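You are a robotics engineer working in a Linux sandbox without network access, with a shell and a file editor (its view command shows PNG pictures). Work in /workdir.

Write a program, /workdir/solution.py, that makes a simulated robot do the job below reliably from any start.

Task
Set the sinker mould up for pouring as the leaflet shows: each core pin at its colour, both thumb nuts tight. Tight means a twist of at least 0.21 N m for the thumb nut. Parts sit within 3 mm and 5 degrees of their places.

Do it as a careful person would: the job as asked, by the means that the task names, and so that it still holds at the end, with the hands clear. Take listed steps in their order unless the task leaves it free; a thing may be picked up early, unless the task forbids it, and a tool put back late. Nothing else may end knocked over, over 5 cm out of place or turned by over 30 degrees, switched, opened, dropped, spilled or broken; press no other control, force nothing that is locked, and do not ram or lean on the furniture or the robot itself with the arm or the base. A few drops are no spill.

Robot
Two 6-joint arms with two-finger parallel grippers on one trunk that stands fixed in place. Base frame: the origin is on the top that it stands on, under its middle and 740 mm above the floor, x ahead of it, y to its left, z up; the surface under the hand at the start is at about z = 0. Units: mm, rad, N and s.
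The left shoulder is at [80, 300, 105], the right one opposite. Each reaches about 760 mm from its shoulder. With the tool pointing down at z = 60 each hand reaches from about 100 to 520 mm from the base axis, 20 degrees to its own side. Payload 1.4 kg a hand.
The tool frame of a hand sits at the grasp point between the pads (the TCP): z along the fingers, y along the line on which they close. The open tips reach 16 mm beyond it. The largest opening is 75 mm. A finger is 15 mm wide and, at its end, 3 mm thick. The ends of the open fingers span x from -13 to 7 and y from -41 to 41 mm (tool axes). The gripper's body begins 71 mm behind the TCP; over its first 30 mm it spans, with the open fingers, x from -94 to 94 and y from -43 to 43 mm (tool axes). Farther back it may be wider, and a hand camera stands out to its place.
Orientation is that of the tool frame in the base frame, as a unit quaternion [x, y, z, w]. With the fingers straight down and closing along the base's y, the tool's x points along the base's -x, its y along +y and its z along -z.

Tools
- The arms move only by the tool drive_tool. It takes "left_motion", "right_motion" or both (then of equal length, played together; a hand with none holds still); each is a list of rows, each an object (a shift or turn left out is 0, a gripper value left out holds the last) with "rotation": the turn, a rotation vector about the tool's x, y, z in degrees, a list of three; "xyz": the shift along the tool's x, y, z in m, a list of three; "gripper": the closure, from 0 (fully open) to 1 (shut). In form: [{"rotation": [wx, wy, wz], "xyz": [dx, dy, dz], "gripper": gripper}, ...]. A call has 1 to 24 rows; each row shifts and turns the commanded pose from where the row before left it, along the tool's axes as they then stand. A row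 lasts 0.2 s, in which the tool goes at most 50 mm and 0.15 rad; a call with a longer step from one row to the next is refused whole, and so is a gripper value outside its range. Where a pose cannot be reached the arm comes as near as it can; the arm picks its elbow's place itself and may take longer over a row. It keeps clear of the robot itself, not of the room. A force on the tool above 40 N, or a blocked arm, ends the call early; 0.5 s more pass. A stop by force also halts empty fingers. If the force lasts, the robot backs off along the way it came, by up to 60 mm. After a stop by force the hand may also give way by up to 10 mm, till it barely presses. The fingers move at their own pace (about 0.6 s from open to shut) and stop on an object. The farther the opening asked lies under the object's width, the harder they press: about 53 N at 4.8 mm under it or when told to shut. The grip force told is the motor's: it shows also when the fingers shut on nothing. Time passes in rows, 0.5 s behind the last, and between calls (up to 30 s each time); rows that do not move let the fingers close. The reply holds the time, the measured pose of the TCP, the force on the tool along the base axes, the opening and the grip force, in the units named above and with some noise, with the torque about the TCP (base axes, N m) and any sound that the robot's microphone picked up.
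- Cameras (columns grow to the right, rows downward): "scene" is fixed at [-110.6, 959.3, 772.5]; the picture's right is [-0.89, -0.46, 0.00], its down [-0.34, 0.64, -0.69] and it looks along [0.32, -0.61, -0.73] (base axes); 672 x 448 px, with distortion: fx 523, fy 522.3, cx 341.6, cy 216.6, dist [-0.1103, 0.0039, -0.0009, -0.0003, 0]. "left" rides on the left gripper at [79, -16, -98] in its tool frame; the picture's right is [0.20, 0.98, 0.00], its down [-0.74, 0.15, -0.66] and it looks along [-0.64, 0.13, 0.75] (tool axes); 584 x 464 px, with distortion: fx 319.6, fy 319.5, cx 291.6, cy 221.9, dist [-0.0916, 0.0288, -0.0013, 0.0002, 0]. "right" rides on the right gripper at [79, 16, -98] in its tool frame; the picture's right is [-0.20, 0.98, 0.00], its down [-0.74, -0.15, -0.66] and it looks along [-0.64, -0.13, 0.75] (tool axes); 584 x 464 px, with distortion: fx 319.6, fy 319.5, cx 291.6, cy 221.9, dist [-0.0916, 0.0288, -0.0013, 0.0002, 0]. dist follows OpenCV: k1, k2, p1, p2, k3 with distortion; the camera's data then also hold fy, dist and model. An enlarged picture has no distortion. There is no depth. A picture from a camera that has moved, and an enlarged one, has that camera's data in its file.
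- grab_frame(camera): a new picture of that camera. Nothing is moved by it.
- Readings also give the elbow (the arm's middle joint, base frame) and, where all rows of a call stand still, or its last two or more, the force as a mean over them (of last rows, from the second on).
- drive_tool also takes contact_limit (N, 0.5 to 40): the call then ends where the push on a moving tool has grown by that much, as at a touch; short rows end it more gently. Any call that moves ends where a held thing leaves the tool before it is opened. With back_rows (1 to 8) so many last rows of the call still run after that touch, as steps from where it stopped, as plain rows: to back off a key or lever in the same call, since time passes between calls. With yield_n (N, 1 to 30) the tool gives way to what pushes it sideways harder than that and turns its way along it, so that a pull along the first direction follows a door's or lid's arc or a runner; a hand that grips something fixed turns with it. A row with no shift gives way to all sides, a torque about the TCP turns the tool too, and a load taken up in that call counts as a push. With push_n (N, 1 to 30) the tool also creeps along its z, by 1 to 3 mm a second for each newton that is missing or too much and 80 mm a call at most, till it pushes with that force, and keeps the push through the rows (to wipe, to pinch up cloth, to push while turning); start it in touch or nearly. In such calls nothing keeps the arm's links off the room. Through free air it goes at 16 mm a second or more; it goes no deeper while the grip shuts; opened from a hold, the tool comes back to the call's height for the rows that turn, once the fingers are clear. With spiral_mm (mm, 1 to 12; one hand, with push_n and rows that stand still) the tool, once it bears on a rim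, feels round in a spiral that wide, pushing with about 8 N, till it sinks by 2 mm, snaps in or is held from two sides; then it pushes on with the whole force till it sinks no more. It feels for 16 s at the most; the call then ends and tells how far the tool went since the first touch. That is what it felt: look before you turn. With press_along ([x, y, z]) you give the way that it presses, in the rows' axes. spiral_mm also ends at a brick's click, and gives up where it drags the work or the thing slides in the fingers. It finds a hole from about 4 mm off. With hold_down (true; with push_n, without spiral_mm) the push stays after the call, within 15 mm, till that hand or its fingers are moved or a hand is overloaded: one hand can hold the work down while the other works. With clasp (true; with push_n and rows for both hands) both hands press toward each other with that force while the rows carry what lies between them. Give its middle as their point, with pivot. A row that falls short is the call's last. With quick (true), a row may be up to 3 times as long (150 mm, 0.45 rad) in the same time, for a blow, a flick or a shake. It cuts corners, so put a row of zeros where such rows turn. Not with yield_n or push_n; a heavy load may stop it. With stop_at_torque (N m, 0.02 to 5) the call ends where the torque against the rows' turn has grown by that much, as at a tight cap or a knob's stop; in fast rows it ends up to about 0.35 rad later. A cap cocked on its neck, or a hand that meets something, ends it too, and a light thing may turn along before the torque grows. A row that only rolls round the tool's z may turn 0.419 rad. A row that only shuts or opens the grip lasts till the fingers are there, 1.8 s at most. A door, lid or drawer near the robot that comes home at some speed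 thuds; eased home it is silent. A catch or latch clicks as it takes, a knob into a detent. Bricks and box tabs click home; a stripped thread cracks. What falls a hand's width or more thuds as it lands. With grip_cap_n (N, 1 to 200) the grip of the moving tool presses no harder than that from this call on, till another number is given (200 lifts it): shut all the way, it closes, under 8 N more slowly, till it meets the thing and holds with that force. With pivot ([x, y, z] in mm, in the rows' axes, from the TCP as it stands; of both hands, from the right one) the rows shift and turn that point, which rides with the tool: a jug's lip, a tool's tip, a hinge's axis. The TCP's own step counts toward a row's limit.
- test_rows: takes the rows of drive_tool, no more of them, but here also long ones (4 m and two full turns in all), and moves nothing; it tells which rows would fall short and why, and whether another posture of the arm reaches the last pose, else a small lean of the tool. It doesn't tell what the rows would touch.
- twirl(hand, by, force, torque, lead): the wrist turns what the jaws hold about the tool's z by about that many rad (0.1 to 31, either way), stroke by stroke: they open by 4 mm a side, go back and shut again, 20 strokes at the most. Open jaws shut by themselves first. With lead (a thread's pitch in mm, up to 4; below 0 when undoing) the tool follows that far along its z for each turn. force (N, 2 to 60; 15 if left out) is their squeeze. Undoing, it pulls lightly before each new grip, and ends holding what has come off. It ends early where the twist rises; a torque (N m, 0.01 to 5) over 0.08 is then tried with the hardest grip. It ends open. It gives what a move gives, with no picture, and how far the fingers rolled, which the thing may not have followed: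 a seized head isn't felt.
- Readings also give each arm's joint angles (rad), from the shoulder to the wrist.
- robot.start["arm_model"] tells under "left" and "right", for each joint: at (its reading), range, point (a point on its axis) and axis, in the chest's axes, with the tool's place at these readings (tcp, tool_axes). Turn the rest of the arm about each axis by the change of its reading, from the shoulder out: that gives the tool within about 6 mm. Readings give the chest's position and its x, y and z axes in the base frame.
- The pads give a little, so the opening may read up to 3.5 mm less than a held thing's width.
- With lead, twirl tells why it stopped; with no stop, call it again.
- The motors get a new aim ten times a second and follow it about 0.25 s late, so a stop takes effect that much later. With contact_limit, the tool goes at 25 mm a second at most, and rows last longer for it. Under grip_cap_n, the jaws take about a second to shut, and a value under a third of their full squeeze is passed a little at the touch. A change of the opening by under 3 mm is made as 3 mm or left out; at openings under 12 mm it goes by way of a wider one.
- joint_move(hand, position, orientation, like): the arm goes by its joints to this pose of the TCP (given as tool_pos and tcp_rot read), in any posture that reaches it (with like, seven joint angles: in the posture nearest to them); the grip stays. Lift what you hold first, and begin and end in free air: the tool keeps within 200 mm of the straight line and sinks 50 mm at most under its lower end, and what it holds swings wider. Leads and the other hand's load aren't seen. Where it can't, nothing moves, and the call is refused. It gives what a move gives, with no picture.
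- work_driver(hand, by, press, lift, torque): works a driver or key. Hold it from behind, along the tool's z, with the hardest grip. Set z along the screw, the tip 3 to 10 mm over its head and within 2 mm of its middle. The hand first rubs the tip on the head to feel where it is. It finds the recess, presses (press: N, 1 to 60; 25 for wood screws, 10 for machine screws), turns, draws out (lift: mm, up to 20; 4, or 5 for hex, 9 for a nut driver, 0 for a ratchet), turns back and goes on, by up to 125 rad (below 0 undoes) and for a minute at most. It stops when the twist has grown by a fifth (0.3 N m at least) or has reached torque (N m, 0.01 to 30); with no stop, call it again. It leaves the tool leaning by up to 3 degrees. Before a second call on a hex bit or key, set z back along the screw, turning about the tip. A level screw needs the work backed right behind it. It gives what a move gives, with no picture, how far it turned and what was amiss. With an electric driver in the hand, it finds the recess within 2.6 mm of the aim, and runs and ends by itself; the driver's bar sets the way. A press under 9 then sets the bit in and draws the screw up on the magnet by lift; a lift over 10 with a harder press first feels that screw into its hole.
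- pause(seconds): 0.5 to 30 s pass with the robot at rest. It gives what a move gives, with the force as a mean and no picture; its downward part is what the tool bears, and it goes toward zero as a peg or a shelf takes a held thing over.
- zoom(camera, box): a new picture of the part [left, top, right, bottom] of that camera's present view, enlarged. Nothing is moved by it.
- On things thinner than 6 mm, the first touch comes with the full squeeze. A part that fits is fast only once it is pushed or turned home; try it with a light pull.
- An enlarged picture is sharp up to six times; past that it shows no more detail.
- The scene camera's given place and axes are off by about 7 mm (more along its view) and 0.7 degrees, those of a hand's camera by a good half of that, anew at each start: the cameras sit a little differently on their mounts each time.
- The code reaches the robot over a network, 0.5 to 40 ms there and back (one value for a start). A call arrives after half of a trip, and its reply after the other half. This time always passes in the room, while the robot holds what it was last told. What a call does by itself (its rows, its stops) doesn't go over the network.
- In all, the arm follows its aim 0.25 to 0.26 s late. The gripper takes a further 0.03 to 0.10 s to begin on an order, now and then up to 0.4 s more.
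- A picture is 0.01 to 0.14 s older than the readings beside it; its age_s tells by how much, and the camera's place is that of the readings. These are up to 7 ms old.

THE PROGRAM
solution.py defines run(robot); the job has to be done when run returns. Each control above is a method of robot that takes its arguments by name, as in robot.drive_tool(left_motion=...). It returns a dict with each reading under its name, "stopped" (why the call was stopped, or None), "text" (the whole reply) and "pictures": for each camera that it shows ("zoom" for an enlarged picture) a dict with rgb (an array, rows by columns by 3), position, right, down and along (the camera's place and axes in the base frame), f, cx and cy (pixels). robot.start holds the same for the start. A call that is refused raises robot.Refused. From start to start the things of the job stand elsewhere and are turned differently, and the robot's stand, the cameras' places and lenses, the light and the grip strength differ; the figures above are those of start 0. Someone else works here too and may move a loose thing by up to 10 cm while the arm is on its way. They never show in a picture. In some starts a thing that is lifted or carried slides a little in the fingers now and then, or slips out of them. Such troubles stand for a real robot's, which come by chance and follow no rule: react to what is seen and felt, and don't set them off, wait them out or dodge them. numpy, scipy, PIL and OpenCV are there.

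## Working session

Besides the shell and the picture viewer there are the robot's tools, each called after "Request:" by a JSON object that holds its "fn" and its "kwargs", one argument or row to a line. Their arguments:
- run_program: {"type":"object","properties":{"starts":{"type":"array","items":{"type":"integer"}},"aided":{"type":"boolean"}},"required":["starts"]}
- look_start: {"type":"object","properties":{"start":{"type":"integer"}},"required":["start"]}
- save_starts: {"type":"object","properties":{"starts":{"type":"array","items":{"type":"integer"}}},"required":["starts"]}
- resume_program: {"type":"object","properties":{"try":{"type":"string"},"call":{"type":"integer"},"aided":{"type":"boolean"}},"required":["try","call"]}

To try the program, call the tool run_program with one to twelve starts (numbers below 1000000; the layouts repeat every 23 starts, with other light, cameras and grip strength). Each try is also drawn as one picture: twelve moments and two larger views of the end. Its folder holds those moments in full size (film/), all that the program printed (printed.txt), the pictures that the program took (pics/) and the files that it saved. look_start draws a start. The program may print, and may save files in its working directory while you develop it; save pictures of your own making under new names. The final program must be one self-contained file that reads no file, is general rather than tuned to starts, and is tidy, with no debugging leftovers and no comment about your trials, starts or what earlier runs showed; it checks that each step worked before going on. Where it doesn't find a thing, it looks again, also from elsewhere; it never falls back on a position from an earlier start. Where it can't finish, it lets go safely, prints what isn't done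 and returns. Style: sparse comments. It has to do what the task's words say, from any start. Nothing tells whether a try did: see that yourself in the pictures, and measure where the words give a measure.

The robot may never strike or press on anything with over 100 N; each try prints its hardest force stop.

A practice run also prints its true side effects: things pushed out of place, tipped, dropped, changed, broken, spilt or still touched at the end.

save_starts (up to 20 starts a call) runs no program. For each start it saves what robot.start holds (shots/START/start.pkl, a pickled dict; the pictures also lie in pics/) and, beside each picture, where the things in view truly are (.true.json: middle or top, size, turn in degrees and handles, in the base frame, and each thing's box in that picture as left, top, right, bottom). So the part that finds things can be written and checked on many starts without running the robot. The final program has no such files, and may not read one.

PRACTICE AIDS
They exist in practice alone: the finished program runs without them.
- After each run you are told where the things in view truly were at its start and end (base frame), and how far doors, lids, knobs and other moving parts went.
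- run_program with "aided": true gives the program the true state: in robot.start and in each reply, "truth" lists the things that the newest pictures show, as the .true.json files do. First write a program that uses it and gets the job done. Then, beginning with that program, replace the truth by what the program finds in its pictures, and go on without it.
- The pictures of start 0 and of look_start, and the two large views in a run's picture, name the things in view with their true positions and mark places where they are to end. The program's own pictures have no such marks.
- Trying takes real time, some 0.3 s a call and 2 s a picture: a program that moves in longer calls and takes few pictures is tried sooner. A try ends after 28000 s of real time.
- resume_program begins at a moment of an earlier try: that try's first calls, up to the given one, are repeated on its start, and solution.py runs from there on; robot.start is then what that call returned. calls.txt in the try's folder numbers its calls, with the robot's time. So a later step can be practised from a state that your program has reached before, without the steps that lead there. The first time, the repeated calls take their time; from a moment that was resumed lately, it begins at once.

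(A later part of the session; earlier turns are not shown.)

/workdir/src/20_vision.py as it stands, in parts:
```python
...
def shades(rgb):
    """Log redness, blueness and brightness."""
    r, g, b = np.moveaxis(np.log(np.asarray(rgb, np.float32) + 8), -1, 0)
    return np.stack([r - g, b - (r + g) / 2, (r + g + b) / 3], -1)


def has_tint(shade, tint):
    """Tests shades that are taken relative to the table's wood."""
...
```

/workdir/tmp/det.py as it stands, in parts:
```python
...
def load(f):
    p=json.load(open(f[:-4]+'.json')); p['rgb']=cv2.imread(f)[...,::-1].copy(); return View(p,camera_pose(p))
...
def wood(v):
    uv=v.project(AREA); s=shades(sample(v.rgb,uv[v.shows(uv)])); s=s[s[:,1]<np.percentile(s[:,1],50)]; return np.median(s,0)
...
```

```bash
cd /workdir; ls; ls src tmp old; wc -l src/*; cat src/00_geom.py
```

```text
old
pics
runs
shots
solution.py
src
start0
tmp
old:
dev.py
kin.py
vis0.py

src:
00_geom.py
10_shapes.py
20_vision.py

tmp:
det.py
geo.pkl
geo.py
geo2.pkl
geo2.py
kerr.pkl
kerr.py
kerr2.py
lay.py
m.png
m2.png
meas.py
mont.py
t.py
  138 src/00_geom.py
  224 src/10_shapes.py
  261 src/20_vision.py
  623 total
"""Sets the sinker mould up: dowels, core pins, top half, spacers, thumb nuts.

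Lengths are in mm, angles in rad; poses are 4 x 4 matrices in the base frame.
"""
from dataclasses import dataclass
from itertools import permutations, product

import cv2
import numpy as np
from scipy import ndimage
from scipy.spatial.transform import Rotation


class Trouble(Exception):
    """A step did not work."""


# ---------------------------------------------------------------- geometry

def rot(v):
    return cv2.Rodrigues(np.array(v, float))[0]


def rotvec(R):
    return Rotation.from_matrix(R).as_rotvec()


def rx(a):
    return rot((a, 0, 0))


def ry(a):
    return rot((0, a, 0))


def rz(a):
    return rot((0, 0, a))


def pose(R=None, p=(0, 0, 0)):
    T = np.eye(4)
    if R is not None:
        T[:3, :3] = R
    T[:3, 3] = p
    return T


def shift(x, y, z):
    return pose(None, (x, y, z))


def inv(T):
    return pose(T[:3, :3].T, -T[:3, :3].T @ T[:3, 3])


def apply(T, points):
    return np.asarray(points, float) @ T[:3, :3].T + T[:3, 3]


def nudge(d):
    return pose(rot(d[3:]), d[:3])


def moved(T, d):
    """T shifted and turned about its own origin, along the base axes."""
    return pose(rot(d[3:]) @ T[:3, :3], T[:3, 3] + d[:3])


def between(A, B):
    """The d for which moved(A, d) is B."""
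    return np.r_[B[:3, 3] - A[:3, 3], rotvec(B[:3, :3] @ A[:3, :3].T)]


def norm(v):
    return np.linalg.norm(v, axis=-1)


def unit(v):
    return v / np.maximum(norm(v), 1e-9)[..., None]


def angle(a, b):
    return float(np.arccos(np.clip(unit(a) @ unit(b), -1, 1)))


def heading(v):
    return float(np.arctan2(v[1], v[0]))


def lying(axis, centre):
    """A pose with z along the axis and y level."""
    z = unit(np.array(axis, float))
    y = unit(np.cross(UP, z))
    return pose(np.column_stack([np.cross(y, z), y, z]), centre)


UP = np.array([0., 0., 1.])
DOWN = np.diag([-1., 1., -1.])
SIDES = {'left': 1, 'right': -1}
JOINT_LOW = np.array([-2.583, -1.535, 0.035, -1.535, 0.035, -2.059])
JOINT_HIGH = np.array([3.019, 2.059, 3.054, 1.535, 3.106, 2.059])
UPPER_ARM, FOREARM, WRIST, HAND = 264., (-60., 0., 245.), 74.1, (44., 0., 166.2)
OPEN = 75.
TIP = 8.


def links(side, q):
    """The frames of the six links and the tool, from the foot of the arm."""
    steps = [pose(rz(-side * q[0]), (0, 0, 105)), pose(ry(q[1]), (20, 0, 0)),
             pose(ry(q[2]), (0, 0, UPPER_ARM)), pose(ry(q[3]), FOREARM),
             pose(rx(side * (np.pi / 2 - q[4])), (0, 0, WRIST)), pose(rz(-side * q[5])),
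             shift(*HAND)]
    for i in range(1, 7):
        steps[i] = steps[i - 1] @ steps[i]
    return steps


def solve_joints(side, T):
    """Joint angles, elbow up, for a tool pose seen from the foot of the arm; or None."""
    wrist = T[:3, 3] - T[:3, :3] @ HAND - (0, 0, 105)
    swing = heading(wrist)
    R = rz(-swing) @ T[:3, :3]
    lean = -np.arcsin(np.clip(R[1, 2], -1, 1))
    pitch = np.arctan2(R[0, 2], R[2, 2]) % (2 * np.pi)
    roll = heading((rx(-lean) @ ry(-pitch) @ R)[:, 0])
    out = norm(wrist[:2]) - 20 - WRIST * np.sin(pitch)
    up = wrist[2] - WRIST * np.cos(pitch)
    a, b = UPPER_ARM, norm(FOREARM)
    cos_bend = (out * out + up * up - a * a - b * b) / (2 * a * b)
    if abs(cos_bend) > 0.97:
        return None
    bend = np.arccos(cos_bend)
    shoulder = np.arctan2(out, up) - np.arctan2(b * np.sin(bend), a + b * cos_bend)
    elbow = bend - np.arctan2(FOREARM[0], FOREARM[2])
    return np.array([-side * swing, shoulder, elbow, pitch - shoulder - elbow,
                     np.pi / 2 - side * lean, -side * roll])
```

```bash
cd /workdir; cat src/10_shapes.py
```

```text
# ---------------------------------------------------------------- shapes
# A shape gives, for an eye in its own frame, rows of (point, direction) on the edges it shows.
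# The mould's frame: on the table under the block, x from 10 g to 30 g, y away from the marks.

HOLES = [(-54., 13.), (54., 13.)]
STUDS = [(-72., -6.), (72., -6.)]
GROOVES = [-33., 0., 33.]
PARTING, STUD_TOP = 26., 69.
COLOURS = ('red', 'yellow', 'blue')


def line(a, b, n):
    a, b = np.array(a, float), np.array(b, float)
    along = (np.arange(n)[:, None] + 1) / (n + 1)
    return np.hstack([a + along * (b - a), np.tile(unit(b - a), (n, 1))])


def ring(r, z, n, at=(0, 0)):
    a = np.arange(n) * 2 * np.pi / n
    c, s = np.cos(a), np.sin(a)
    return np.column_stack([at[0] + r * c, at[1] + r * s, z + 0 * a, -s, c, 0 * a])


def frame(x0, x1, y0, y1, z, gap):
    corners = np.array([(x0, y0, z), (x1, y0, z), (x1, y1, z), (x0, y1, z), (x0, y0, z)])
    return np.vstack([line(a, b, max(2, int(norm(b - a) / gap)))
                      for a, b in zip(corners, corners[1:])])


def faces_eye(E, eye):
    return (eye[0] - E[:, 0]) * E[:, 4] > (eye[1] - E[:, 1]) * E[:, 3]


def flanks(r, z0, z1, n, eye, at=(0, 0)):
    to_eye = eye[:2] - at
    half = np.arccos(min(1., r / max(norm(to_eye), 1e-6)))
    spots = [at + r * np.array([np.cos(a), np.sin(a)])
             for a in (heading(to_eye) - half, heading(to_eye) + half)]
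    return np.vstack([line((*p, z0), (*p, z1), n) for p in spots])


def slab(outline, z_low, eye):
    """The silhouette of an upright prism, from the outline of its top."""
    E = outline.copy()
    E[faces_eye(E, eye), 2] = z_low
    return E


def not_behind(E, eye, boxes):
    ray = eye - E[:, :3] + 1e-9
    shown = np.ones(len(E), bool)
    for low, high in boxes:
        a, b = (np.add(low, 0.4) - E[:, :3]) / ray, (np.add(high, -0.4) - E[:, :3]) / ray
        enter, leave = np.minimum(a, b).max(1), np.maximum(a, b).min(1)
        shown &= (leave < enter) | (leave < 0)
    return E[shown]


def turned(profile, rims, bore=0., n=36):
    """The shape of a round part, from its (radius, z) profile and the corners that show."""
    r, z = np.array(profile, float).T
    rings = [ring(r[i], z[i], n) for i in rims] + ([ring(bore, z[-1], n)] if bore else [])
    walls = [i for i in range(len(r) - 1) if r[i] == r[i + 1]]
    steps = np.array([0.4, 1, 2, 4, 7, 11, 16])[:, None, None]

    def shape(eye):
        E = np.vstack(rings + [flanks(r[i], z[i], z[i + 1], int((z[i + 1] - z[i]) ** 0.75), eye)
                               for i in walls])
        way = E[:, :3] + steps * unit(eye - E[:, :3])
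        inside = norm(way[..., :2]) < np.interp(way[..., 2], z, r, 0, 0) - 0.03
        return E[~inside.any(0)]
    return shape


PLATE = frame(-99.8, 99.8, -74.8, 34.9, 7.1, 5)
MARKS = np.vstack([frame(x - 9.05, x + 9.05, -73.45, -65.35, 8.35, 2.6) for x in GROOVES])
BOLTS = np.vstack([ring(5.25, 12.8, 10, (x, -60)) for x in (-88, 88)])
RAIL = frame(-49.8, 49.8, -55.9, -40.3, 18.7, 7)
BLOCK = np.vstack([frame(-86, 86, -27.05, 27.05, PARTING, 4)]
                  + [ring(5.15, PARTING, 16, at) for at in HOLES])
TOP_RIM = frame(-86, 86, -27, 27, 8, 4)
TOP_FACE = np.vstack([TOP_RIM] + [ring(5.5, 8, 20, at) for at in HOLES]
                     + [ring(4.8, 8, 20, at) for at in STUDS]
                     + [ring(7., 8, 14, (x, 0)) for x in GROOVES])
PIN_BOARD = frame(-109.7, 109.7, -56.7, 56.7, 7.5, 4)
PEG_BOARD = frame(-112.2, 112.2, -39.7, 39.7, 9.5, 4)


def stud_edges(at, z_low, eye):
    crown = ring(3.9, STUD_TOP - 1, 20, at)
    return np.vstack([flanks(3.9, z_low, STUD_TOP - 2, 10, eye, at), crown[~faces_eye(crown, eye)]])


def open_mould(eye):
    E = [slab(PLATE, 1.1, eye), MARKS, BOLTS, RAIL, BLOCK] + [stud_edges(s, 28, eye) for s in STUDS]
    return not_behind(np.vstack(E), eye, [((-86, -27, 8), (86, 27, 26)),
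                                          ((-49, -55, 8), (49, -41, 18.5))])


def shut_mould(eye):
    E = [slab(PLATE, 1.1, eye), MARKS, BOLTS, TOP_FACE + (0, 0, 34, 0, 0, 0)]
    E += [stud_edges(s, 44, eye) for s in STUDS]
    return not_behind(np.vstack(E), eye, [((-86, -27, 8), (86, 27, 42))]
                      + [((x - 7, -63, 19), (x + 7, -27, 33)) for x in GROOVES])


def solid(x0, x1, y0, y1, z0, z1, corner=0.):
    """An upright box with rounded corners: centre, half sizes, corner radius."""
    low, high = np.array([x0, y0, z0], float), np.array([x1, y1, z1], float)
    return np.r_[(low + high) / 2, (high - low) / 2, corner]


def post(r, z0, z1, at=(0, 0)):
    return solid(at[0] - r, at[0] + r, at[1] - r, at[1] + r, z0, z1, r)


@dataclass
class Kind:
    shape: object
    solids: list
    count: int = 1
    outline: np.ndarray = None  # edges of its top face
    skin: np.ndarray = None     # points that show its colour
    tint: str = None
    rest: float = 0.            # height of its origin over what it rests on
    width: float = 0.           # between the fingers
    hold: float = 0.            # where along its z it is pinched
    bite: float = 0.            # how far the fingertips reach past that point


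KINDS = {
    'mould': Kind(open_mould,
                  [solid(-100, 100, -75, 35, 0, 8), solid(-86, 86, -27, 27, 0, PARTING),
                   solid(-50, 50, -56, -40, 0, 19.5)] + [post(4, 0, STUD_TOP, at) for at in STUDS]
                  + [post(6, 0, 13, (x, -60)) for x in (-88, 88)],
                  outline=np.vstack([PLATE, MARKS]), skin=RAIL[:, :3], tint='grey'),
    'pin board': Kind(lambda eye: slab(PIN_BOARD, 0.5, eye),
                      [solid(-110, 110, -57, 57, 0, 8)], outline=PIN_BOARD),
    'peg board': Kind(lambda eye: slab(PEG_BOARD, 0.5, eye),
                      [solid(-113, 113, -40, 40, 0, 10), post(12, 0, 70, (78, 0)),
                       post(28, 0, 62), post(22, 0, 168, (-82, 0))], outline=PEG_BOARD),
    'top': Kind(lambda eye: TOP_FACE, [solid(-86, 86, -27, 27, -8, 8)], outline=TOP_FACE,
                skin=frame(-80, 80, -22, 22, 8, 15)[:, :3], tint='grey', rest=8, width=54, bite=4),
    'dowel': Kind(turned([(3.8, -14), (5, -12.8), (5, 12.8), (3.8, 14)], (0, 1, 2, 3), n=24),
                  [post(5, -14, 14)], 2, ring(4.6, 13.5, 24), ring(2, 14, 6)[:, :3], 'grey',
                  rest=14, width=10, hold=9, bite=6),
    'spacer': Kind(turned([(9.2, -5), (10, -4.2), (10, 4.2), (9.2, 5)], (1, 2), bore=4.5),
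                   [post(10, -5, 5)], 2, np.vstack([ring(9.8, 5, 36), ring(4.5, 5, 20)]),
                   ring(7, 5, 12)[:, :3], 'grey', rest=5, width=20, bite=3),
    'nut': Kind(turned([(9, -7.5), (9.01, -2.51), (15.1, -2.5), (15.1, 6.7), (14.4, 7.5)],
                       (0, 2, 3), bore=4.3),
                [post(15.5, -7.5, 7.5)], 2, np.vstack([ring(15, 7.5, 40), ring(4.3, 7.5, 24)]),
                ring(9, 7.5, 12)[:, :3], 'yellow', rest=7.5, width=30.5, hold=2.5, bite=5),
}
KINDS.update({colour: Kind(
    turned([(5.2, -17), (6.5, -15), (6.5, 15), (5.2, 17), (1.5, 17.01), (1.5, 76.5)],
           (0, 3), n=30),
    [post(6.5, -17, 17), post(1.8, 17, 77)], skin=line((0, 0, -14), (0, 0, 14), 7)[:, :3],
    tint=colour, rest=6.5, width=13, bite=4) for colour in COLOURS})
PARTS = ('dowel', *COLOURS, 'top', 'spacer', 'nut')


@dataclass(eq=False)
class Thing:
    name: str
    T: np.ndarray
    score: float = 0.
    cov: np.ndarray = None
    placed: bool = False

    @property
    def kind(self):
        return KINDS[self.name]

    @property
    def at(self):
        return self.T[:3, 3]

    @property
    def upright(self):
        return abs(self.T[2, 2]) > 0.8


def hull(box, gap=10):
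    """Points round the upper and lower rims of a solid."""
    (x, y, z), (a, b, c) = box[:3], box[3:6]
    return np.vstack([ring(a, h, 10, (x, y)) if box[6] else frame(x - a, x + a, y - b, y + b, h, gap)
                      for h in (z - c, z + c)])[:, :3]


# A finger, from its tip back: z, the x of its slanted edge, thickness.
FINGER = np.array([(TIP, -4, 3), (TIP - 27, -30, 7), (TIP - 48, -50, 14), (TIP - 60, -70, 19),
                   (TIP - 67, -95, 22), (TIP - 83, -95, 22)])


def finger_slice(z, side, width, n=2):
    back, thick = (np.interp(-z, -FINGER[:, 0], FINGER[:, i]) for i in (1, 2))
    return [(x, side * (width / 2 + y), z) for x in np.linspace(back, 7, n) for y in (0, thick)]


def hand_balls(width):
    """Balls (centre, radius) that stand for the hand, in the tool frame."""
    balls = [(*p, r) for back, n, r in ((0, 4, 0), (4, 2, 0), (9, 3, 0), (15, 3, 1), (23, 4, 2),
                                        (33, 4, 3), (45, 4, 4), (58, 4, 5), (68, 5, 6), (83, 4, 6))
             for side in (-1, 1) for p in finger_slice(TIP - back, side, width, n)]
    balls += [(x, y, -85, 16) for x in (-80, -44, -5) for y in (-32, 0, 32)]
    balls += [(-44, 0, z, 36) for z in (-115, -145, -175)]
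    return np.array(balls + [(x, 0, -124, 16) for x in (10, 35, 60)], float)


def beads(a, b, n, r):
    return np.column_stack([np.linspace(a, b, n), np.full(n, r)])


def carry(T, balls):
    return np.column_stack([apply(T, balls[:, :3]), balls[:, 3]])


LINK_BALLS = {1: beads((0, 0, 0), (0, 0, UPPER_ARM), 8, 44),
              2: np.vstack([beads((-60, 0, 40), FOREARM, 7, 38), (0, 0, 0, 52), (-40, 0, 20, 50)]),
              3: np.array([(-25, 0, 30, 36), (-58, 0, WRIST, 40)], float)}
POLE = np.vstack([beads((0, 0, 10), (0, 0, 45), 2, 50), beads((-5, 0, 85), (-140, 0, 510), 16, 26)])
```

```bash
cd /workdir; cat src/20_vision.py; cat tmp/det.py
```

```text
# ---------------------------------------------------------------- pictures

OPPONENT = np.array([[.58, 1.1, .6], [.58, -1.1, .6], [.58, 0, -1.2]], np.float32)


def camera_pose(picture):
    axes = np.column_stack([picture['right'], picture['down'], picture['along']])
    return pose(Rotation.from_matrix(axes).as_matrix(), picture['position'])


def sample(image, uv):
    uv = np.clip(uv, -9999, 9999).astype(np.float32)
    if uv.ndim == 2:
        return sample(image, uv[None])[0]
    return cv2.remap(image, uv, None, cv2.INTER_LINEAR, borderMode=cv2.BORDER_REPLICATE)


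def shades(rgb):
    """Log redness, blueness and brightness."""
    r, g, b = np.moveaxis(np.log(np.asarray(rgb, np.float32) + 8), -1, 0)
    return np.stack([r - g, b - (r + g) / 2, (r + g + b) / 3], -1)


def has_tint(shade, tint):
    """Tests shades that are taken relative to the table's wood."""
    red, blue, bright = np.moveaxis(shade, -1, 0)
    return {'red': (red > 0.42) & (blue > -0.3),
            'yellow': (blue < -0.25) & (red > -0.22) & (red < 0.3),
            'blue': (blue > 0.8) & (red < -0.4),
            'lime': (blue < -0.25) & (red < -0.24),
            'grey': (blue > 0.13) & (red < 0.02),
            'paper': (blue > 0.16) & (red < 0.02) & (bright > -0.3),
            'wood': (abs(blue) < 0.13) & (abs(red) < 0.1)}[tint]


def edge_field(image, mask, blur):
    """Edge directions as doubled angles, of length near 1 on clear edges."""
    image = cv2.GaussianBlur(image, (0, 0), blur)
    gx, gy = cv2.Sobel(image, -1, 1, 0, scale=0.125), cv2.Sobel(image, -1, 0, 1, scale=0.125)
    xx, yy, xy = (np.einsum('ijk,ijk->ij', a, b) for a, b in ((gx, gx), (gy, gy), (gx, gy)))
    floor = 9 * np.median((xx + yy)[mask]) + 1 / blur ** 2 if mask.any() else 1.
    return (np.dstack([xx - yy, 2 * xy]) * (mask / (xx + yy + floor))[..., None]).astype(np.float32)


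def doubled(n):
    return np.column_stack([n[:, 0] ** 2 - n[:, 1] ** 2, 2 * n[:, 0] * n[:, 1]])


class View:
    """A picture, with the pose of its camera and a mask of what the robot leaves open."""

    def __init__(self, picture, T):
        self.rgb = picture['rgb']
        self.size = np.array(self.rgb.shape[1::-1])
        self.f = np.array([picture['f'], picture.get('fy', picture['f'])])
        self.centre = np.array([picture['cx'], picture['cy']])
        self.dist = np.array(picture.get('dist', np.zeros(5)), float)
        self.T = T
        self.wood = np.zeros(3)
        self.open = np.ones(self.rgb.shape[:2], np.uint8)
        self.image = cv2.GaussianBlur(self.rgb.astype(np.float32), (0, 0), 0.7) @ OPPONENT
        self.grain = float(np.median(norm(self.image[::3, 2:] - self.image[::3, :-2]))) / 2

    @property
    def eye(self):
        return self.T[:3, 3]

    def project(self, points):
        P = (np.asarray(points, float) - self.eye) @ self.T[:3, :3]
        depth = np.maximum(P[..., 2], 1.)
        x, y = P[..., 0] / depth, P[..., 1] / depth
        k1, k2, p1, p2, k3 = self.dist
        r = np.minimum(x * x + y * y, 2.)
        gain = 1 + r * (k1 + r * (k2 + r * k3)) + np.clip(2 * (p1 * y + p2 * x), -0.01, 0.01)
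        return np.stack([x * gain + p2 * r, y * gain + p1 * r], -1) * self.f + self.centre

    def ray(self, uv):
        K = np.array([[self.f[0], 0, self.centre[0]], [0, self.f[1], self.centre[1]], [0, 0, 1]])
        flat = cv2.undistortPoints(np.array(uv, float).reshape(1, 1, 2), K, self.dist)
        return self.T[:3, :3] @ unit(np.append(flat, 1))

    def at_height(self, uv, z):
        ray = self.ray(uv)
        return self.eye + ray * (z - self.eye[2]) / min(ray[2], -0.02)

    def scale(self, points):
        """Pixels to the mm at these points."""
        return self.f[0] / np.maximum((points - self.eye) @ self.T[:3, 2], 1.)

    def shows(self, uv, border=3):
        shown = np.all((uv > border) & (uv < self.size - 1 - border), -1)
        u, v = uv[shown].astype(int).T
        shown[shown] = self.open[v, u] > 0
        return shown

    def hide(self, points, margin):
        """Masks the convex body that these points span."""
        points = points[(points - self.eye) @ self.T[:3, 2] > 10]
        if len(points) > 2:
            outline = cv2.convexHull(np.clip(self.project(points), -2e4, 2e4).astype(np.int32))
            cv2.fillConvexPoly(self.open, outline, 0)
            rim = int(2 * margin * np.median(self.scale(points)))
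            cv2.polylines(self.open, [outline], True, 0, int(np.clip(rim, 1, 200)))

    def shade(self, points):
        uv = self.project(points)
        shown = self.shows(uv)
        return shades(np.median(sample(self.rgb, uv[shown] if shown.any() else uv), 0)) - self.wood

    def blobs(self, tint, z, smallest, largest):
        """Centre and long axis, at height z, of each patch of that tint and area."""
        mask = has_tint(shades(cv2.GaussianBlur(self.rgb, (0, 0), 1.2)) - self.wood, tint)
        n, labels, stats, centres = cv2.connectedComponentsWithStats(mask * self.open)
        for i in range(1, n):
            if stats[i, 4] < 12:
                continue
            centre = self.at_height(centres[i], z)
            if smallest < stats[i, 4] / self.scale(centre) ** 2 < largest:
                spread = np.cov(np.nonzero(labels == i)[::-1])
                yield centre, self.at_height(centres[i] + np.linalg.eigh(spread)[1][:, 1], z) - centre

    def trace(self, shape, T):
        """Points on the edges of a shape, with their pixels and the normals there."""
        E = shape(apply(inv(T), self.eye))
        uv = self.project(apply(T, E[:, :3]))
        along = unit(self.project(apply(T, E[:, :3] + 0.1 * E[:, 3:])) - uv)
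        return E[:, :3], uv, along[:, ::-1] * (1, -1)

    def edges_near(self, uv, normal, reach):
        """Offsets and strengths (0 to 1) of the edges that cross each normal."""
        steps = np.arange(-np.ceil(reach) - 2, np.ceil(reach) + 2.1, 0.5)
        spots = uv[:, None] + steps[:, None] * normal[:, None]
        along = (normal[:, ::-1] * (1, -1))[:, None]
        profile = sum(sample(self.image, spots + k * along) for k in (-1.6, 0, 1.6)) / 3
        slope = norm(profile[:, 4:] - profile[:, :-4]) / 2
        a, b, c = slope[:, :-2], slope[:, 1:-1], slope[:, 2:]
        peak = (b >= a) & (b > c)
        offset = steps[3:-3] + peak * 0.25 * (a - c) / np.minimum(a - 2 * b + c, -1e-6)
        return offset, peak * b * b / (b * b + (1.6 * self.grain + 0.6) ** 2)


def fit(view, shape, T, expected, doubt, reach):
    """Draws a shape onto the picture's edges. Gives its pose, a score and its covariance."""
    prior = np.linalg.inv(doubt)
    scale = view.scale(T[:3, 3])
    sharp = max(0.6, 0.13 * scale)
    for span in np.geomspace(max(reach, 3 * sharp), 3 * sharp, 3):
        points, uv, normal = view.trace(shape, T)
        shown = view.shows(uv)
        if shown.sum() < 12:
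            return expected, 0., doubt
        points, uv, normal = points[shown], uv[shown], normal[shown]
        offsets, strengths = view.edges_near(uv, normal, span)
        P = apply(T, points)
        slide = np.column_stack([((view.project(P + d) - uv) * normal).sum(1) * 100
                                 for d in np.eye(3) * 0.01])
        J = np.hstack([slide, np.cross(P - T[:3, 3], slide)])
        rows = np.arange(len(uv))
        for width in np.geomspace(span / 1.5, span / 3, 3):
            gaps = offsets - ((view.project(apply(T, points)) - uv) * normal).sum(1)[:, None]
            weights = strengths * np.exp(-0.5 * (gaps / width) ** 2)
            best = weights.argmax(1)
            weighted = J.T * weights[rows, best] / sharp ** 2
            cov = np.linalg.inv(weighted @ J + prior)
            T = moved(T, cov @ (weighted @ gaps[rows, best] - prior @ between(expected, T)))
    return T, weights[rows, best].sum() / max(len(rows), 0.4 * len(shown)), cov


def spread(level, height, tilt, turn):
    return np.diag(np.square([level, level, height, tilt, tilt, turn]))


def locate(view, name, T, doubt, reach, turns=(0.,), shape=None):
    """Finds a thing within reach of the pose T."""
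    shape = shape or KINDS[name].shape
    scale = view.scale(T[:3, 3])
    step = max(1., reach * scale / 22, 0.3 * scale)
    field = edge_field(view.image, view.open > 0, max(1., 0.6 * step))
    ticks = np.arange(0, reach * scale + step, step)
    shifts = np.array(list(product(np.r_[-ticks[:0:-1], ticks], repeat=2)), np.float32)
    middle = view.project(T[:3, 3])
    guesses = []
    for turn in turns:
        guess = moved(T, (0, 0, 0, 0, 0, turn))
        _, uv, normal = view.trace(shape, guess)
        spots = np.clip(uv, -9999, 9999).astype(np.float32)[:, None] + shifts
        match = np.einsum('ijk,ik->j', cv2.remap(field, spots, None, cv2.INTER_NEAREST),
                          doubled(normal))
        for _ in range(3):
            i = match.argmax()
            swing = rot(np.cross(view.ray(middle), view.ray(middle + shifts[i])))
            guesses.append((match[i], pose(swing, view.eye - swing @ view.eye) @ guess))
            match[norm(shifts - shifts[i]) < 2.5 * step] = -np.inf
    guesses.sort(key=lambda g: -g[0])
    fits = [Thing(name, *fit(view, shape, g, T, doubt, 3 * step)) for _, g in guesses[:5]]
    return max(fits, key=lambda thing: thing.score)


def outlines(view, name, area, cell, turns, least):
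    """Poses at which the top face of a kind of thing matches the picture, best first."""
    kind = KINDS[name]
    z = kind.rest + kind.outline[:, 2].mean()
    shown = area[view.shows(view.project(area + z * UP), -20 * 0)]
    if len(shown) < 4:
        return []
    low, high = shown.min(0) - 30, shown.max(0) + 30
    x, y = np.meshgrid(np.arange(low[0], high[0], cell), np.arange(low[1], high[1], cell))
    uv = view.project(np.dstack([x, y, z + 0 * x]))
    smooth = cv2.GaussianBlur(view.image, (0, 0), max(0.3, 0.4 * cell * np.median(view.scale(shown))))
    field = edge_field(sample(smooth, uv), view.shows(uv), 1.)
    half = int(norm(kind.outline[:, :2]).max() / cell) + 2
    scores = []
    for turn in turns:
        u, v, _ = np.round(kind.outline[:, :3] @ rz(turn).T / cell + half).astype(int).T
        kernel = np.zeros((2 * half + 1, 2 * half + 1, 2), np.float32)
        np.add.at(kernel, (v, u), -doubled(kind.outline[:, 3:] @ rz(turn).T) / len(u))
        scores.append(sum(cv2.filter2D(field[..., i], -1, kernel[..., i],
                                       borderType=cv2.BORDER_CONSTANT) for i in (0, 1)))
    best, which = np.max(scores, 0), np.argmax(scores, 0)
    peaks = np.argwhere((best > least) & (best == ndimage.maximum_filter(best, 9)))
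    return [pose(rz(turns[which[i, j]]), (x[i, j], y[i, j], kind.rest))
            for i, j in sorted(peaks, key=lambda p: -best[p[0], p[1]])[:12]]


def looks_right(view, name, T):
    kind = KINDS[name]
    if kind.tint is None:
        return True
    on_side = name == 'dowel' and abs(T[2, 2]) < 0.5
    skin = line((-5, 0, -12), (-5, 0, 12), 6)[:, :3] if on_side else kind.skin
    return bool(has_tint(view.shade(apply(T, skin)), kind.tint))


def find_large(view, name, area):
    """The best match for a board, the mould or its top half; or None."""
    whole = 2 * np.pi if name == 'mould' else np.pi
    guesses = [T for T in outlines(view, name, area, 3., np.arange(0, whole, 0.05), 0.2)
               if looks_right(view, name, T)][:4]
    if name == 'top':
        guesses += [T @ pose(rz(np.pi)) for T in guesses]
    found = [locate(view, name, T, spread(20, 3, 0.015, 0.1), 8, (-0.03, 0, 0.03)) for T in guesses]
    return max(found, key=lambda thing: thing.score, default=None)


def find_small(view, area):
    """Dowels, core pins, spacers and nuts."""
    found = []
    for name in ('dowel', 'spacer', 'nut'):
        found += [locate(view, name, T, spread(10, 0.5, 0.01, 0.01), 2)
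                  for T in outlines(view, name, area, 0.8, [0.], 0.35) if looks_right(view, name, T)]
    for colour in COLOURS:
        for centre, axis in view.blobs(colour, 6.5, 150, 900):
            found += [locate(view, colour, lying(way * unit(axis) + slope * UP, centre),
                             spread(10, 1, 0.04, 0.3), 5, np.arange(-0.4, 0.41, 0.04))
                      for way in (-1, 1) for slope in (0, 0.14)]
    for centre, axis in view.blobs('grey', 8, 50, 450):
        found.append(locate(view, 'dowel', lying(axis, centre - 3 * UP), spread(10, 0.5, 0.01, 0.3),
                            8, np.arange(-0.6, 0.61, 0.12)))
    return [thing for thing in found if looks_right(view, thing.name, thing.T)]


import glob,json,pickle,sys,time
for f in sorted(glob.glob('src/[012]*.py')): exec(open(f).read())
np.set_printoptions(precision=2,suppress=True,linewidth=170)
def load(f):
    p=json.load(open(f[:-4]+'.json')); p['rgb']=cv2.imread(f)[...,::-1].copy(); return View(p,camera_pose(p))
AREA=np.array([(x,y,0.) for x in range(-40,600,20) for y in range(-330,780,20)])
def wood(v):
    uv=v.project(AREA); s=shades(sample(v.rgb,uv[v.shows(uv)])); s=s[s[:,1]<np.percentile(s[:,1],50)]; return np.median(s,0)
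if __name__=='__main__':
  for s in (3,5,7,9,11,12,14,15,19):
    d=f'runs/009_start{s}'; t0=time.time(); P=load(sorted(glob.glob(d+'/pics/*scene.png'))[-1]); P.wood=wood(P)
    th={(t['name'],tuple(t['centre'])) for l in pickle.load(open(d+'/log.pkl','rb')) for t in l[3].get('truth',[])}
    def tag(t):
        e=min([norm(np.array(c[:2])-apply(t.T,(0,0,30*(t.name in COLOURS)))[:2]) for k,c in th if t.name in k and (t.name not in COLOURS or 'core' in k)]+[999]); return e<35
    print(s,P.wood,end=' ')
    for n in('mould','top','pin board','peg board'):
        t=find_large(P,n,AREA)
        if t: print(n,t.at[:2].round(),round(np.degrees(heading(t.T[:,0]))),round(t.score,2),'' if tag(t) or n=='mould' else 'X',end='; ')
    T,F={},{}
    for f in sorted(glob.glob(d+'/pics/*zoom.png')):
        v=load(f); v.wood=P.wood
        for t in find_small(v,AREA):
            D=(T if tag(t) else F).setdefault(t.name+('' if t.upright or t.name!='dowel' else 'L'),{}); k=tuple((t.at[:2]/25).round()); D[k]=max(D.get(k,0),int(t.score*100))
    print('\n   true',{k:sorted(v.values())[::-1] for k,v in T.items()},'\n   false',{k:sorted(v.values())[::-1][:3] for k,v in F.items()},round(time.time()-t0))
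```

View /workdir/start0/pics/000_scene.png

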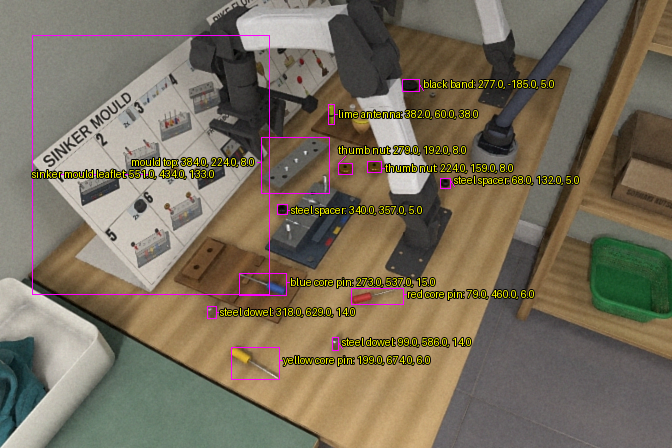

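```bash
cd /workdir; cat solution.py | head -120; cat old/dev.py; cat tmp/lay.py; cat tmp/mont.py; ls runs | head -50
```

```text
import numpy as np
from scipy.spatial.transform import Rotation

def rot(v):
    return Rotation.from_rotvec(v).as_matrix()
def rotvec(R):
    return Rotation.from_matrix(R).as_rotvec()
def rx(a):
    c, s = np.cos(a), np.sin(a)
    return np.array([[1, 0, 0], [0, c, -s], [0, s, c]])
def ry(a):
    c, s = np.cos(a), np.sin(a)
    return np.array([[c, 0, s], [0, 1, 0], [-s, 0, c]])
def rz(a):
    c, s = np.cos(a), np.sin(a)
    return np.array([[c, -s, 0], [s, c, 0], [0, 0, 1]])
def pose(R=None, p=(0, 0, 0)):
    T = np.eye(4)
    if R is not None:
        T[:3, :3] = R
    T[:3, 3] = p
    return T
def inv(T):
    return pose(T[:3, :3].T, -T[:3, :3].T @ T[:3, 3])
def wrap(a):
    return (a + np.pi) % (2 * np.pi) - np.pi
SIDE={'left':1,'right':-1}
LO=np.array([-2.583,-1.535,0.035,-1.535,0.035,-2.059]); HI=np.array([3.019,2.059,3.054,1.535,3.106,2.059])
def frames(hand,q):
    s=SIDE[hand]
    T=[pose(rz(-s*q[0]),(60,300*s,105))]
    T.append(T[-1]@pose(ry(q[1]),(20,0,0)))
    T.append(T[-1]@pose(ry(q[2]),(0,0,264)))
    T.append(T[-1]@pose(ry(q[3]),(-60,0,245)))
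    T.append(T[-1]@pose(rx(-s*(q[4]-np.pi/2)),(0,0,74.1)))
    T.append(T[-1]@pose(rz(-s*q[5]),(0,0,0)))
    T.append(T[-1]@pose(None,(44,0,166.2)))
    return T
def fk(hand,q): return frames(hand,q)[-1]
def ik(hand,T):
    s=SIDE[hand]; R=T[:3,:3]
    w=T[:3,3]-R@[44,0,166.2]-[60,300*s,105]
    az=np.arctan2(w[1],w[0])
    Rl=rz(-az)@R; z=Rl[:,2]
    side=-np.arcsin(np.clip(z[1],-1,1)); pitch=np.arctan2(z[0],z[2])%(2*np.pi)
    M=rx(-side)@ry(-pitch)@Rl
    roll=np.arctan2(M[1,0],M[0,0])
    r=np.hypot(w[0],w[1])-20-74.1*np.sin(pitch); h=w[2]-74.1*np.cos(pitch)
    a,b=264,np.hypot(60,245)
    c=(r*r+h*h-a*a-b*b)/(2*a*b)
    if abs(c)>1: return None
    e=np.arccos(c)
    q1=np.arctan2(r,h)-np.arctan2(b*np.sin(e),a+b*np.cos(e))
    q2=e+np.arctan2(60,245)
    q=np.array([-s*az,q1,q2,pitch-q1-q2,np.pi/2-s*side,-s*roll])
    return q if np.all(q>LO)&np.all(q<HI) else None
DOWN=np.diag([-1.,1,-1])
def read_pose(r,hand):
    return pose(Rotation.from_quat(r[hand+'_tcp_rot']).as_matrix(),r[hand+'_tool_pos'])
def read_q(r,hand):
    return np.delete(np.array(r[hand+'_joint angles']),2)
import pickle,time
np.set_printoptions(precision=3,suppress=True,linewidth=150)
class Rec:
    def __init__(s,robot):
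        s.r=robot; s.log=[]; s.start=robot.start; s.Refused=robot.Refused; s.n=0
    def __getattr__(s,name):
        def f(**k):
            s.n+=1
            r=getattr(s.r,name)(**k)
            s.log.append((s.n,name,k,{a:b for a,b in r.items() if a!='pictures'}))
            return r
        return f
    def save(s):
        pickle.dump(s.log,open('log.pkl','wb'))
def jm(robot,hand,T):
    try:
        return robot.joint_move(hand=hand,position=[float(v) for v in T[:3,3]],orientation=[float(v) for v in Rotation.from_matrix(T[:3,:3]).as_quat()])
    except robot.Refused as e:
        print('refused',str(e)[:150])
def cam_pose(p):
    return pose(Rotation.from_matrix(np.array([p['right'],p['down'],p['along']]).T).as_matrix(),p['position'])
def run(robot):
    robot=Rec(robot)
    for h in SIDE:
        jm(robot,h,pose(ry(-0.7)@DOWN,(390,300*SIDE[h],280)))
        jm(robot,h,fk(h,[-1.6,-.7,1.75,1.3,np.pi/2,0]))
    p=robot.grab_frame(camera='scene')['pictures']['scene']; C=inv(cam_pose(p))
    P=np.array([(x,y,0) for x in range(-20,580,20) for y in range(-300,760,20)])@C[:3,:3].T+C[:3,3]
    n=P[:,:2]/P[:,2:]; uv=n*(1+p['dist'][0]*(n*n).sum(1,keepdims=True))*p['f']+[p['cx'],p['cy']]
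    k=min(6,np.median(P[:,2])/p['f']/.55); w,h=672/k,448/k
    for u in np.linspace(0,672-w,int(np.ceil((k-1)/.87))+1):
        for v in np.linspace(0,448-h,int(np.ceil((k-1)/.82))+1):
            if ((uv>[u+w*.07,v+h*.09])&(uv<[u+w*.93,v+h*.91])).all(1).sum()>6: robot.zoom(camera='scene',box=[int(u),int(v),int(u+w),int(v+h)])
    robot.save()
import pickle,time
np.set_printoptions(precision=3,suppress=True,linewidth=150)
class Rec:
    def __init__(s,robot):
        s.r=robot; s.log=[]; s.start=robot.start; s.Refused=robot.Refused; s.n=0
    def __getattr__(s,name):
        def f(**k):
            s.n+=1
            r=getattr(s.r,name)(**k)
            s.log.append((s.n,name,k,{a:b for a,b in r.items() if a!='pictures'}))
            return r
        return f
    def save(s):
        pickle.dump(s.log,open('log.pkl','wb'))
def jm(robot,hand,T):
    try:
        return robot.joint_move(hand=hand,position=[float(v) for v in T[:3,3]],orientation=[float(v) for v in Rotation.from_matrix(T[:3,:3]).as_quat()])
    except robot.Refused as e:
        print('refused',str(e)[:150])
def cam_pose(p):
    return pose(Rotation.from_matrix(np.array([p['right'],p['down'],p['along']]).T).as_matrix(),p['position'])
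import json,glob
for s in range(0,26):
    th={}
    for c in ['scene','left','right']:
        for t in json.load(open(f'shots/{s}/pics/000_{c}.true.json'))['things']:
            th[(t['name'],tuple(t['centre']))]=t
    cam=json.load(open(f'shots/{s}/pics/000_scene.json'))
    print('==',s,cam['position'],cam['f'])
    print('; '.join(f"{t['name'].replace('steel ','').replace(' core pin','').replace('sinker mould ','')} {[int(v) for v in t['centre']]} {int(t['yaw'])}"+(f" T{t['tilt']}" if t['tilt'] else '') for k,t in sorted(th.items()) if any(w in t['name'] for w in ['steel','core','mould','thumb','board'])))
import sys,cv2,numpy as np
out=sys.argv[1]; cols=int(sys.argv[2]); sc=float(sys.argv[3]); fs=sys.argv[4:]
ims=[cv2.imread(f) for f in fs]
ims=[cv2.resize(i,None,fx=sc,fy=sc,interpolation=cv2.INTER_AREA if sc<1 else cv2.INTER_CUBIC) for i in ims]
h=max(i.shape[0] for i in ims); w=max(i.shape[1] for i in ims)
rows=(len(ims)+cols-1)//cols
M=np.zeros((rows*h,cols*w,3),np.uint8)
for k,i in enumerate(ims):
    r,c=divmod(k,cols); M[r*h:r*h+i.shape[0],c*w:c*w+i.shape[1]]=i
    p=fs[k].split('/')
    cv2.putText(M,(p[1][-14:]+' ' if len(p)>2 else '')+p[-1][:-4],(c*w+3,r*h+14),0,0.45,(0,255,255),1,cv2.LINE_AA)
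cv2.imwrite(out,M)
002_start1
004_start3
005_start3
006_start10
007_start10
008_start10
009_start11
009_start12
009_start14
009_start15
009_start16
009_start19
009_start2
009_start21
009_start3
009_start5
009_start7
009_start9
```

```bash
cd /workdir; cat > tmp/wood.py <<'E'
import sys; sys.path.insert(0,'tmp')
from det import *
ims=[]
for s,c in [(14,'left'),(3,'left'),(7,'left'),(12,'right'),(19,'right'),(21,'left'),(30,'right'),(37,'left')]:
    v=load(f'shots/{s}/pics/000_{c}.png'); v.wood=wood(v)
    sh=shades(cv2.GaussianBlur(v.rgb,(0,0),1.2))-v.wood
    m=has_tint(sh,'wood'); b=(sh[...,1]<0.13)&(sh[...,1]>-0.25)&(sh[...,0]>-0.12)&(sh[...,0]<0.35)
    o=v.rgb.copy(); o[~b]=o[~b]//2+np.uint8([0,0,127]); o[b&~m]=o[b&~m]//2+np.uint8([0,127,0])
    ims.append(cv2.resize(o,None,fx=.66,fy=.66,interpolation=cv2.INTER_AREA)); print(s,v.wood)
cv2.imwrite('tmp/m.png',np.vstack([np.hstack(ims[:4]),np.hstack(ims[4:])])[...,::-1])
l=pickle.load(open('runs/007_start10/log.pkl','rb'))
print([k for k in l[-1][3]]); print(l[-1][1], l[-1][3]['text'][:300])
p=pickle.load(open('shots/3/start.pkl','rb')); print({k:v for k,v in p['pictures']['left'].items() if k!='rgb'})
E
python tmp/wood.py
```

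```text
14 [ 0.16 -0.4   4.61]
3 [ 0.2  -0.41  4.46]
7 [ 0.23 -0.48  4.48]
12 [ 0.2  -0.48  4.24]
19 [ 0.2  -0.46  4.43]
21 [ 0.2  -0.41  4.42]
30 [ 0.22 -0.48  4.55]
37 [ 0.22 -0.47  4.62]
['stopped', 'text', '2.37 times; it has an f, cx and cy of its own', 'truth']
zoom 2.37 times; it has an f, cx and cy of its own
{'position': array([317.8, 279.3, 217.7]), 'right': array([-0.2 ,  0.98,  0.  ]), 'down': array([0.75, 0.16, 0.64]), 'along': array([ 0.63,  0.13, -0.77]), 'f': 319.6, 'cx': 291.6, 'cy': 221.9, 'fy': 319.5, 'dist': array([-0.09,  0.03, -0.  ,  0.  ,  0.  ]), 'model': 'radial', 'age_s': 0.105}
```

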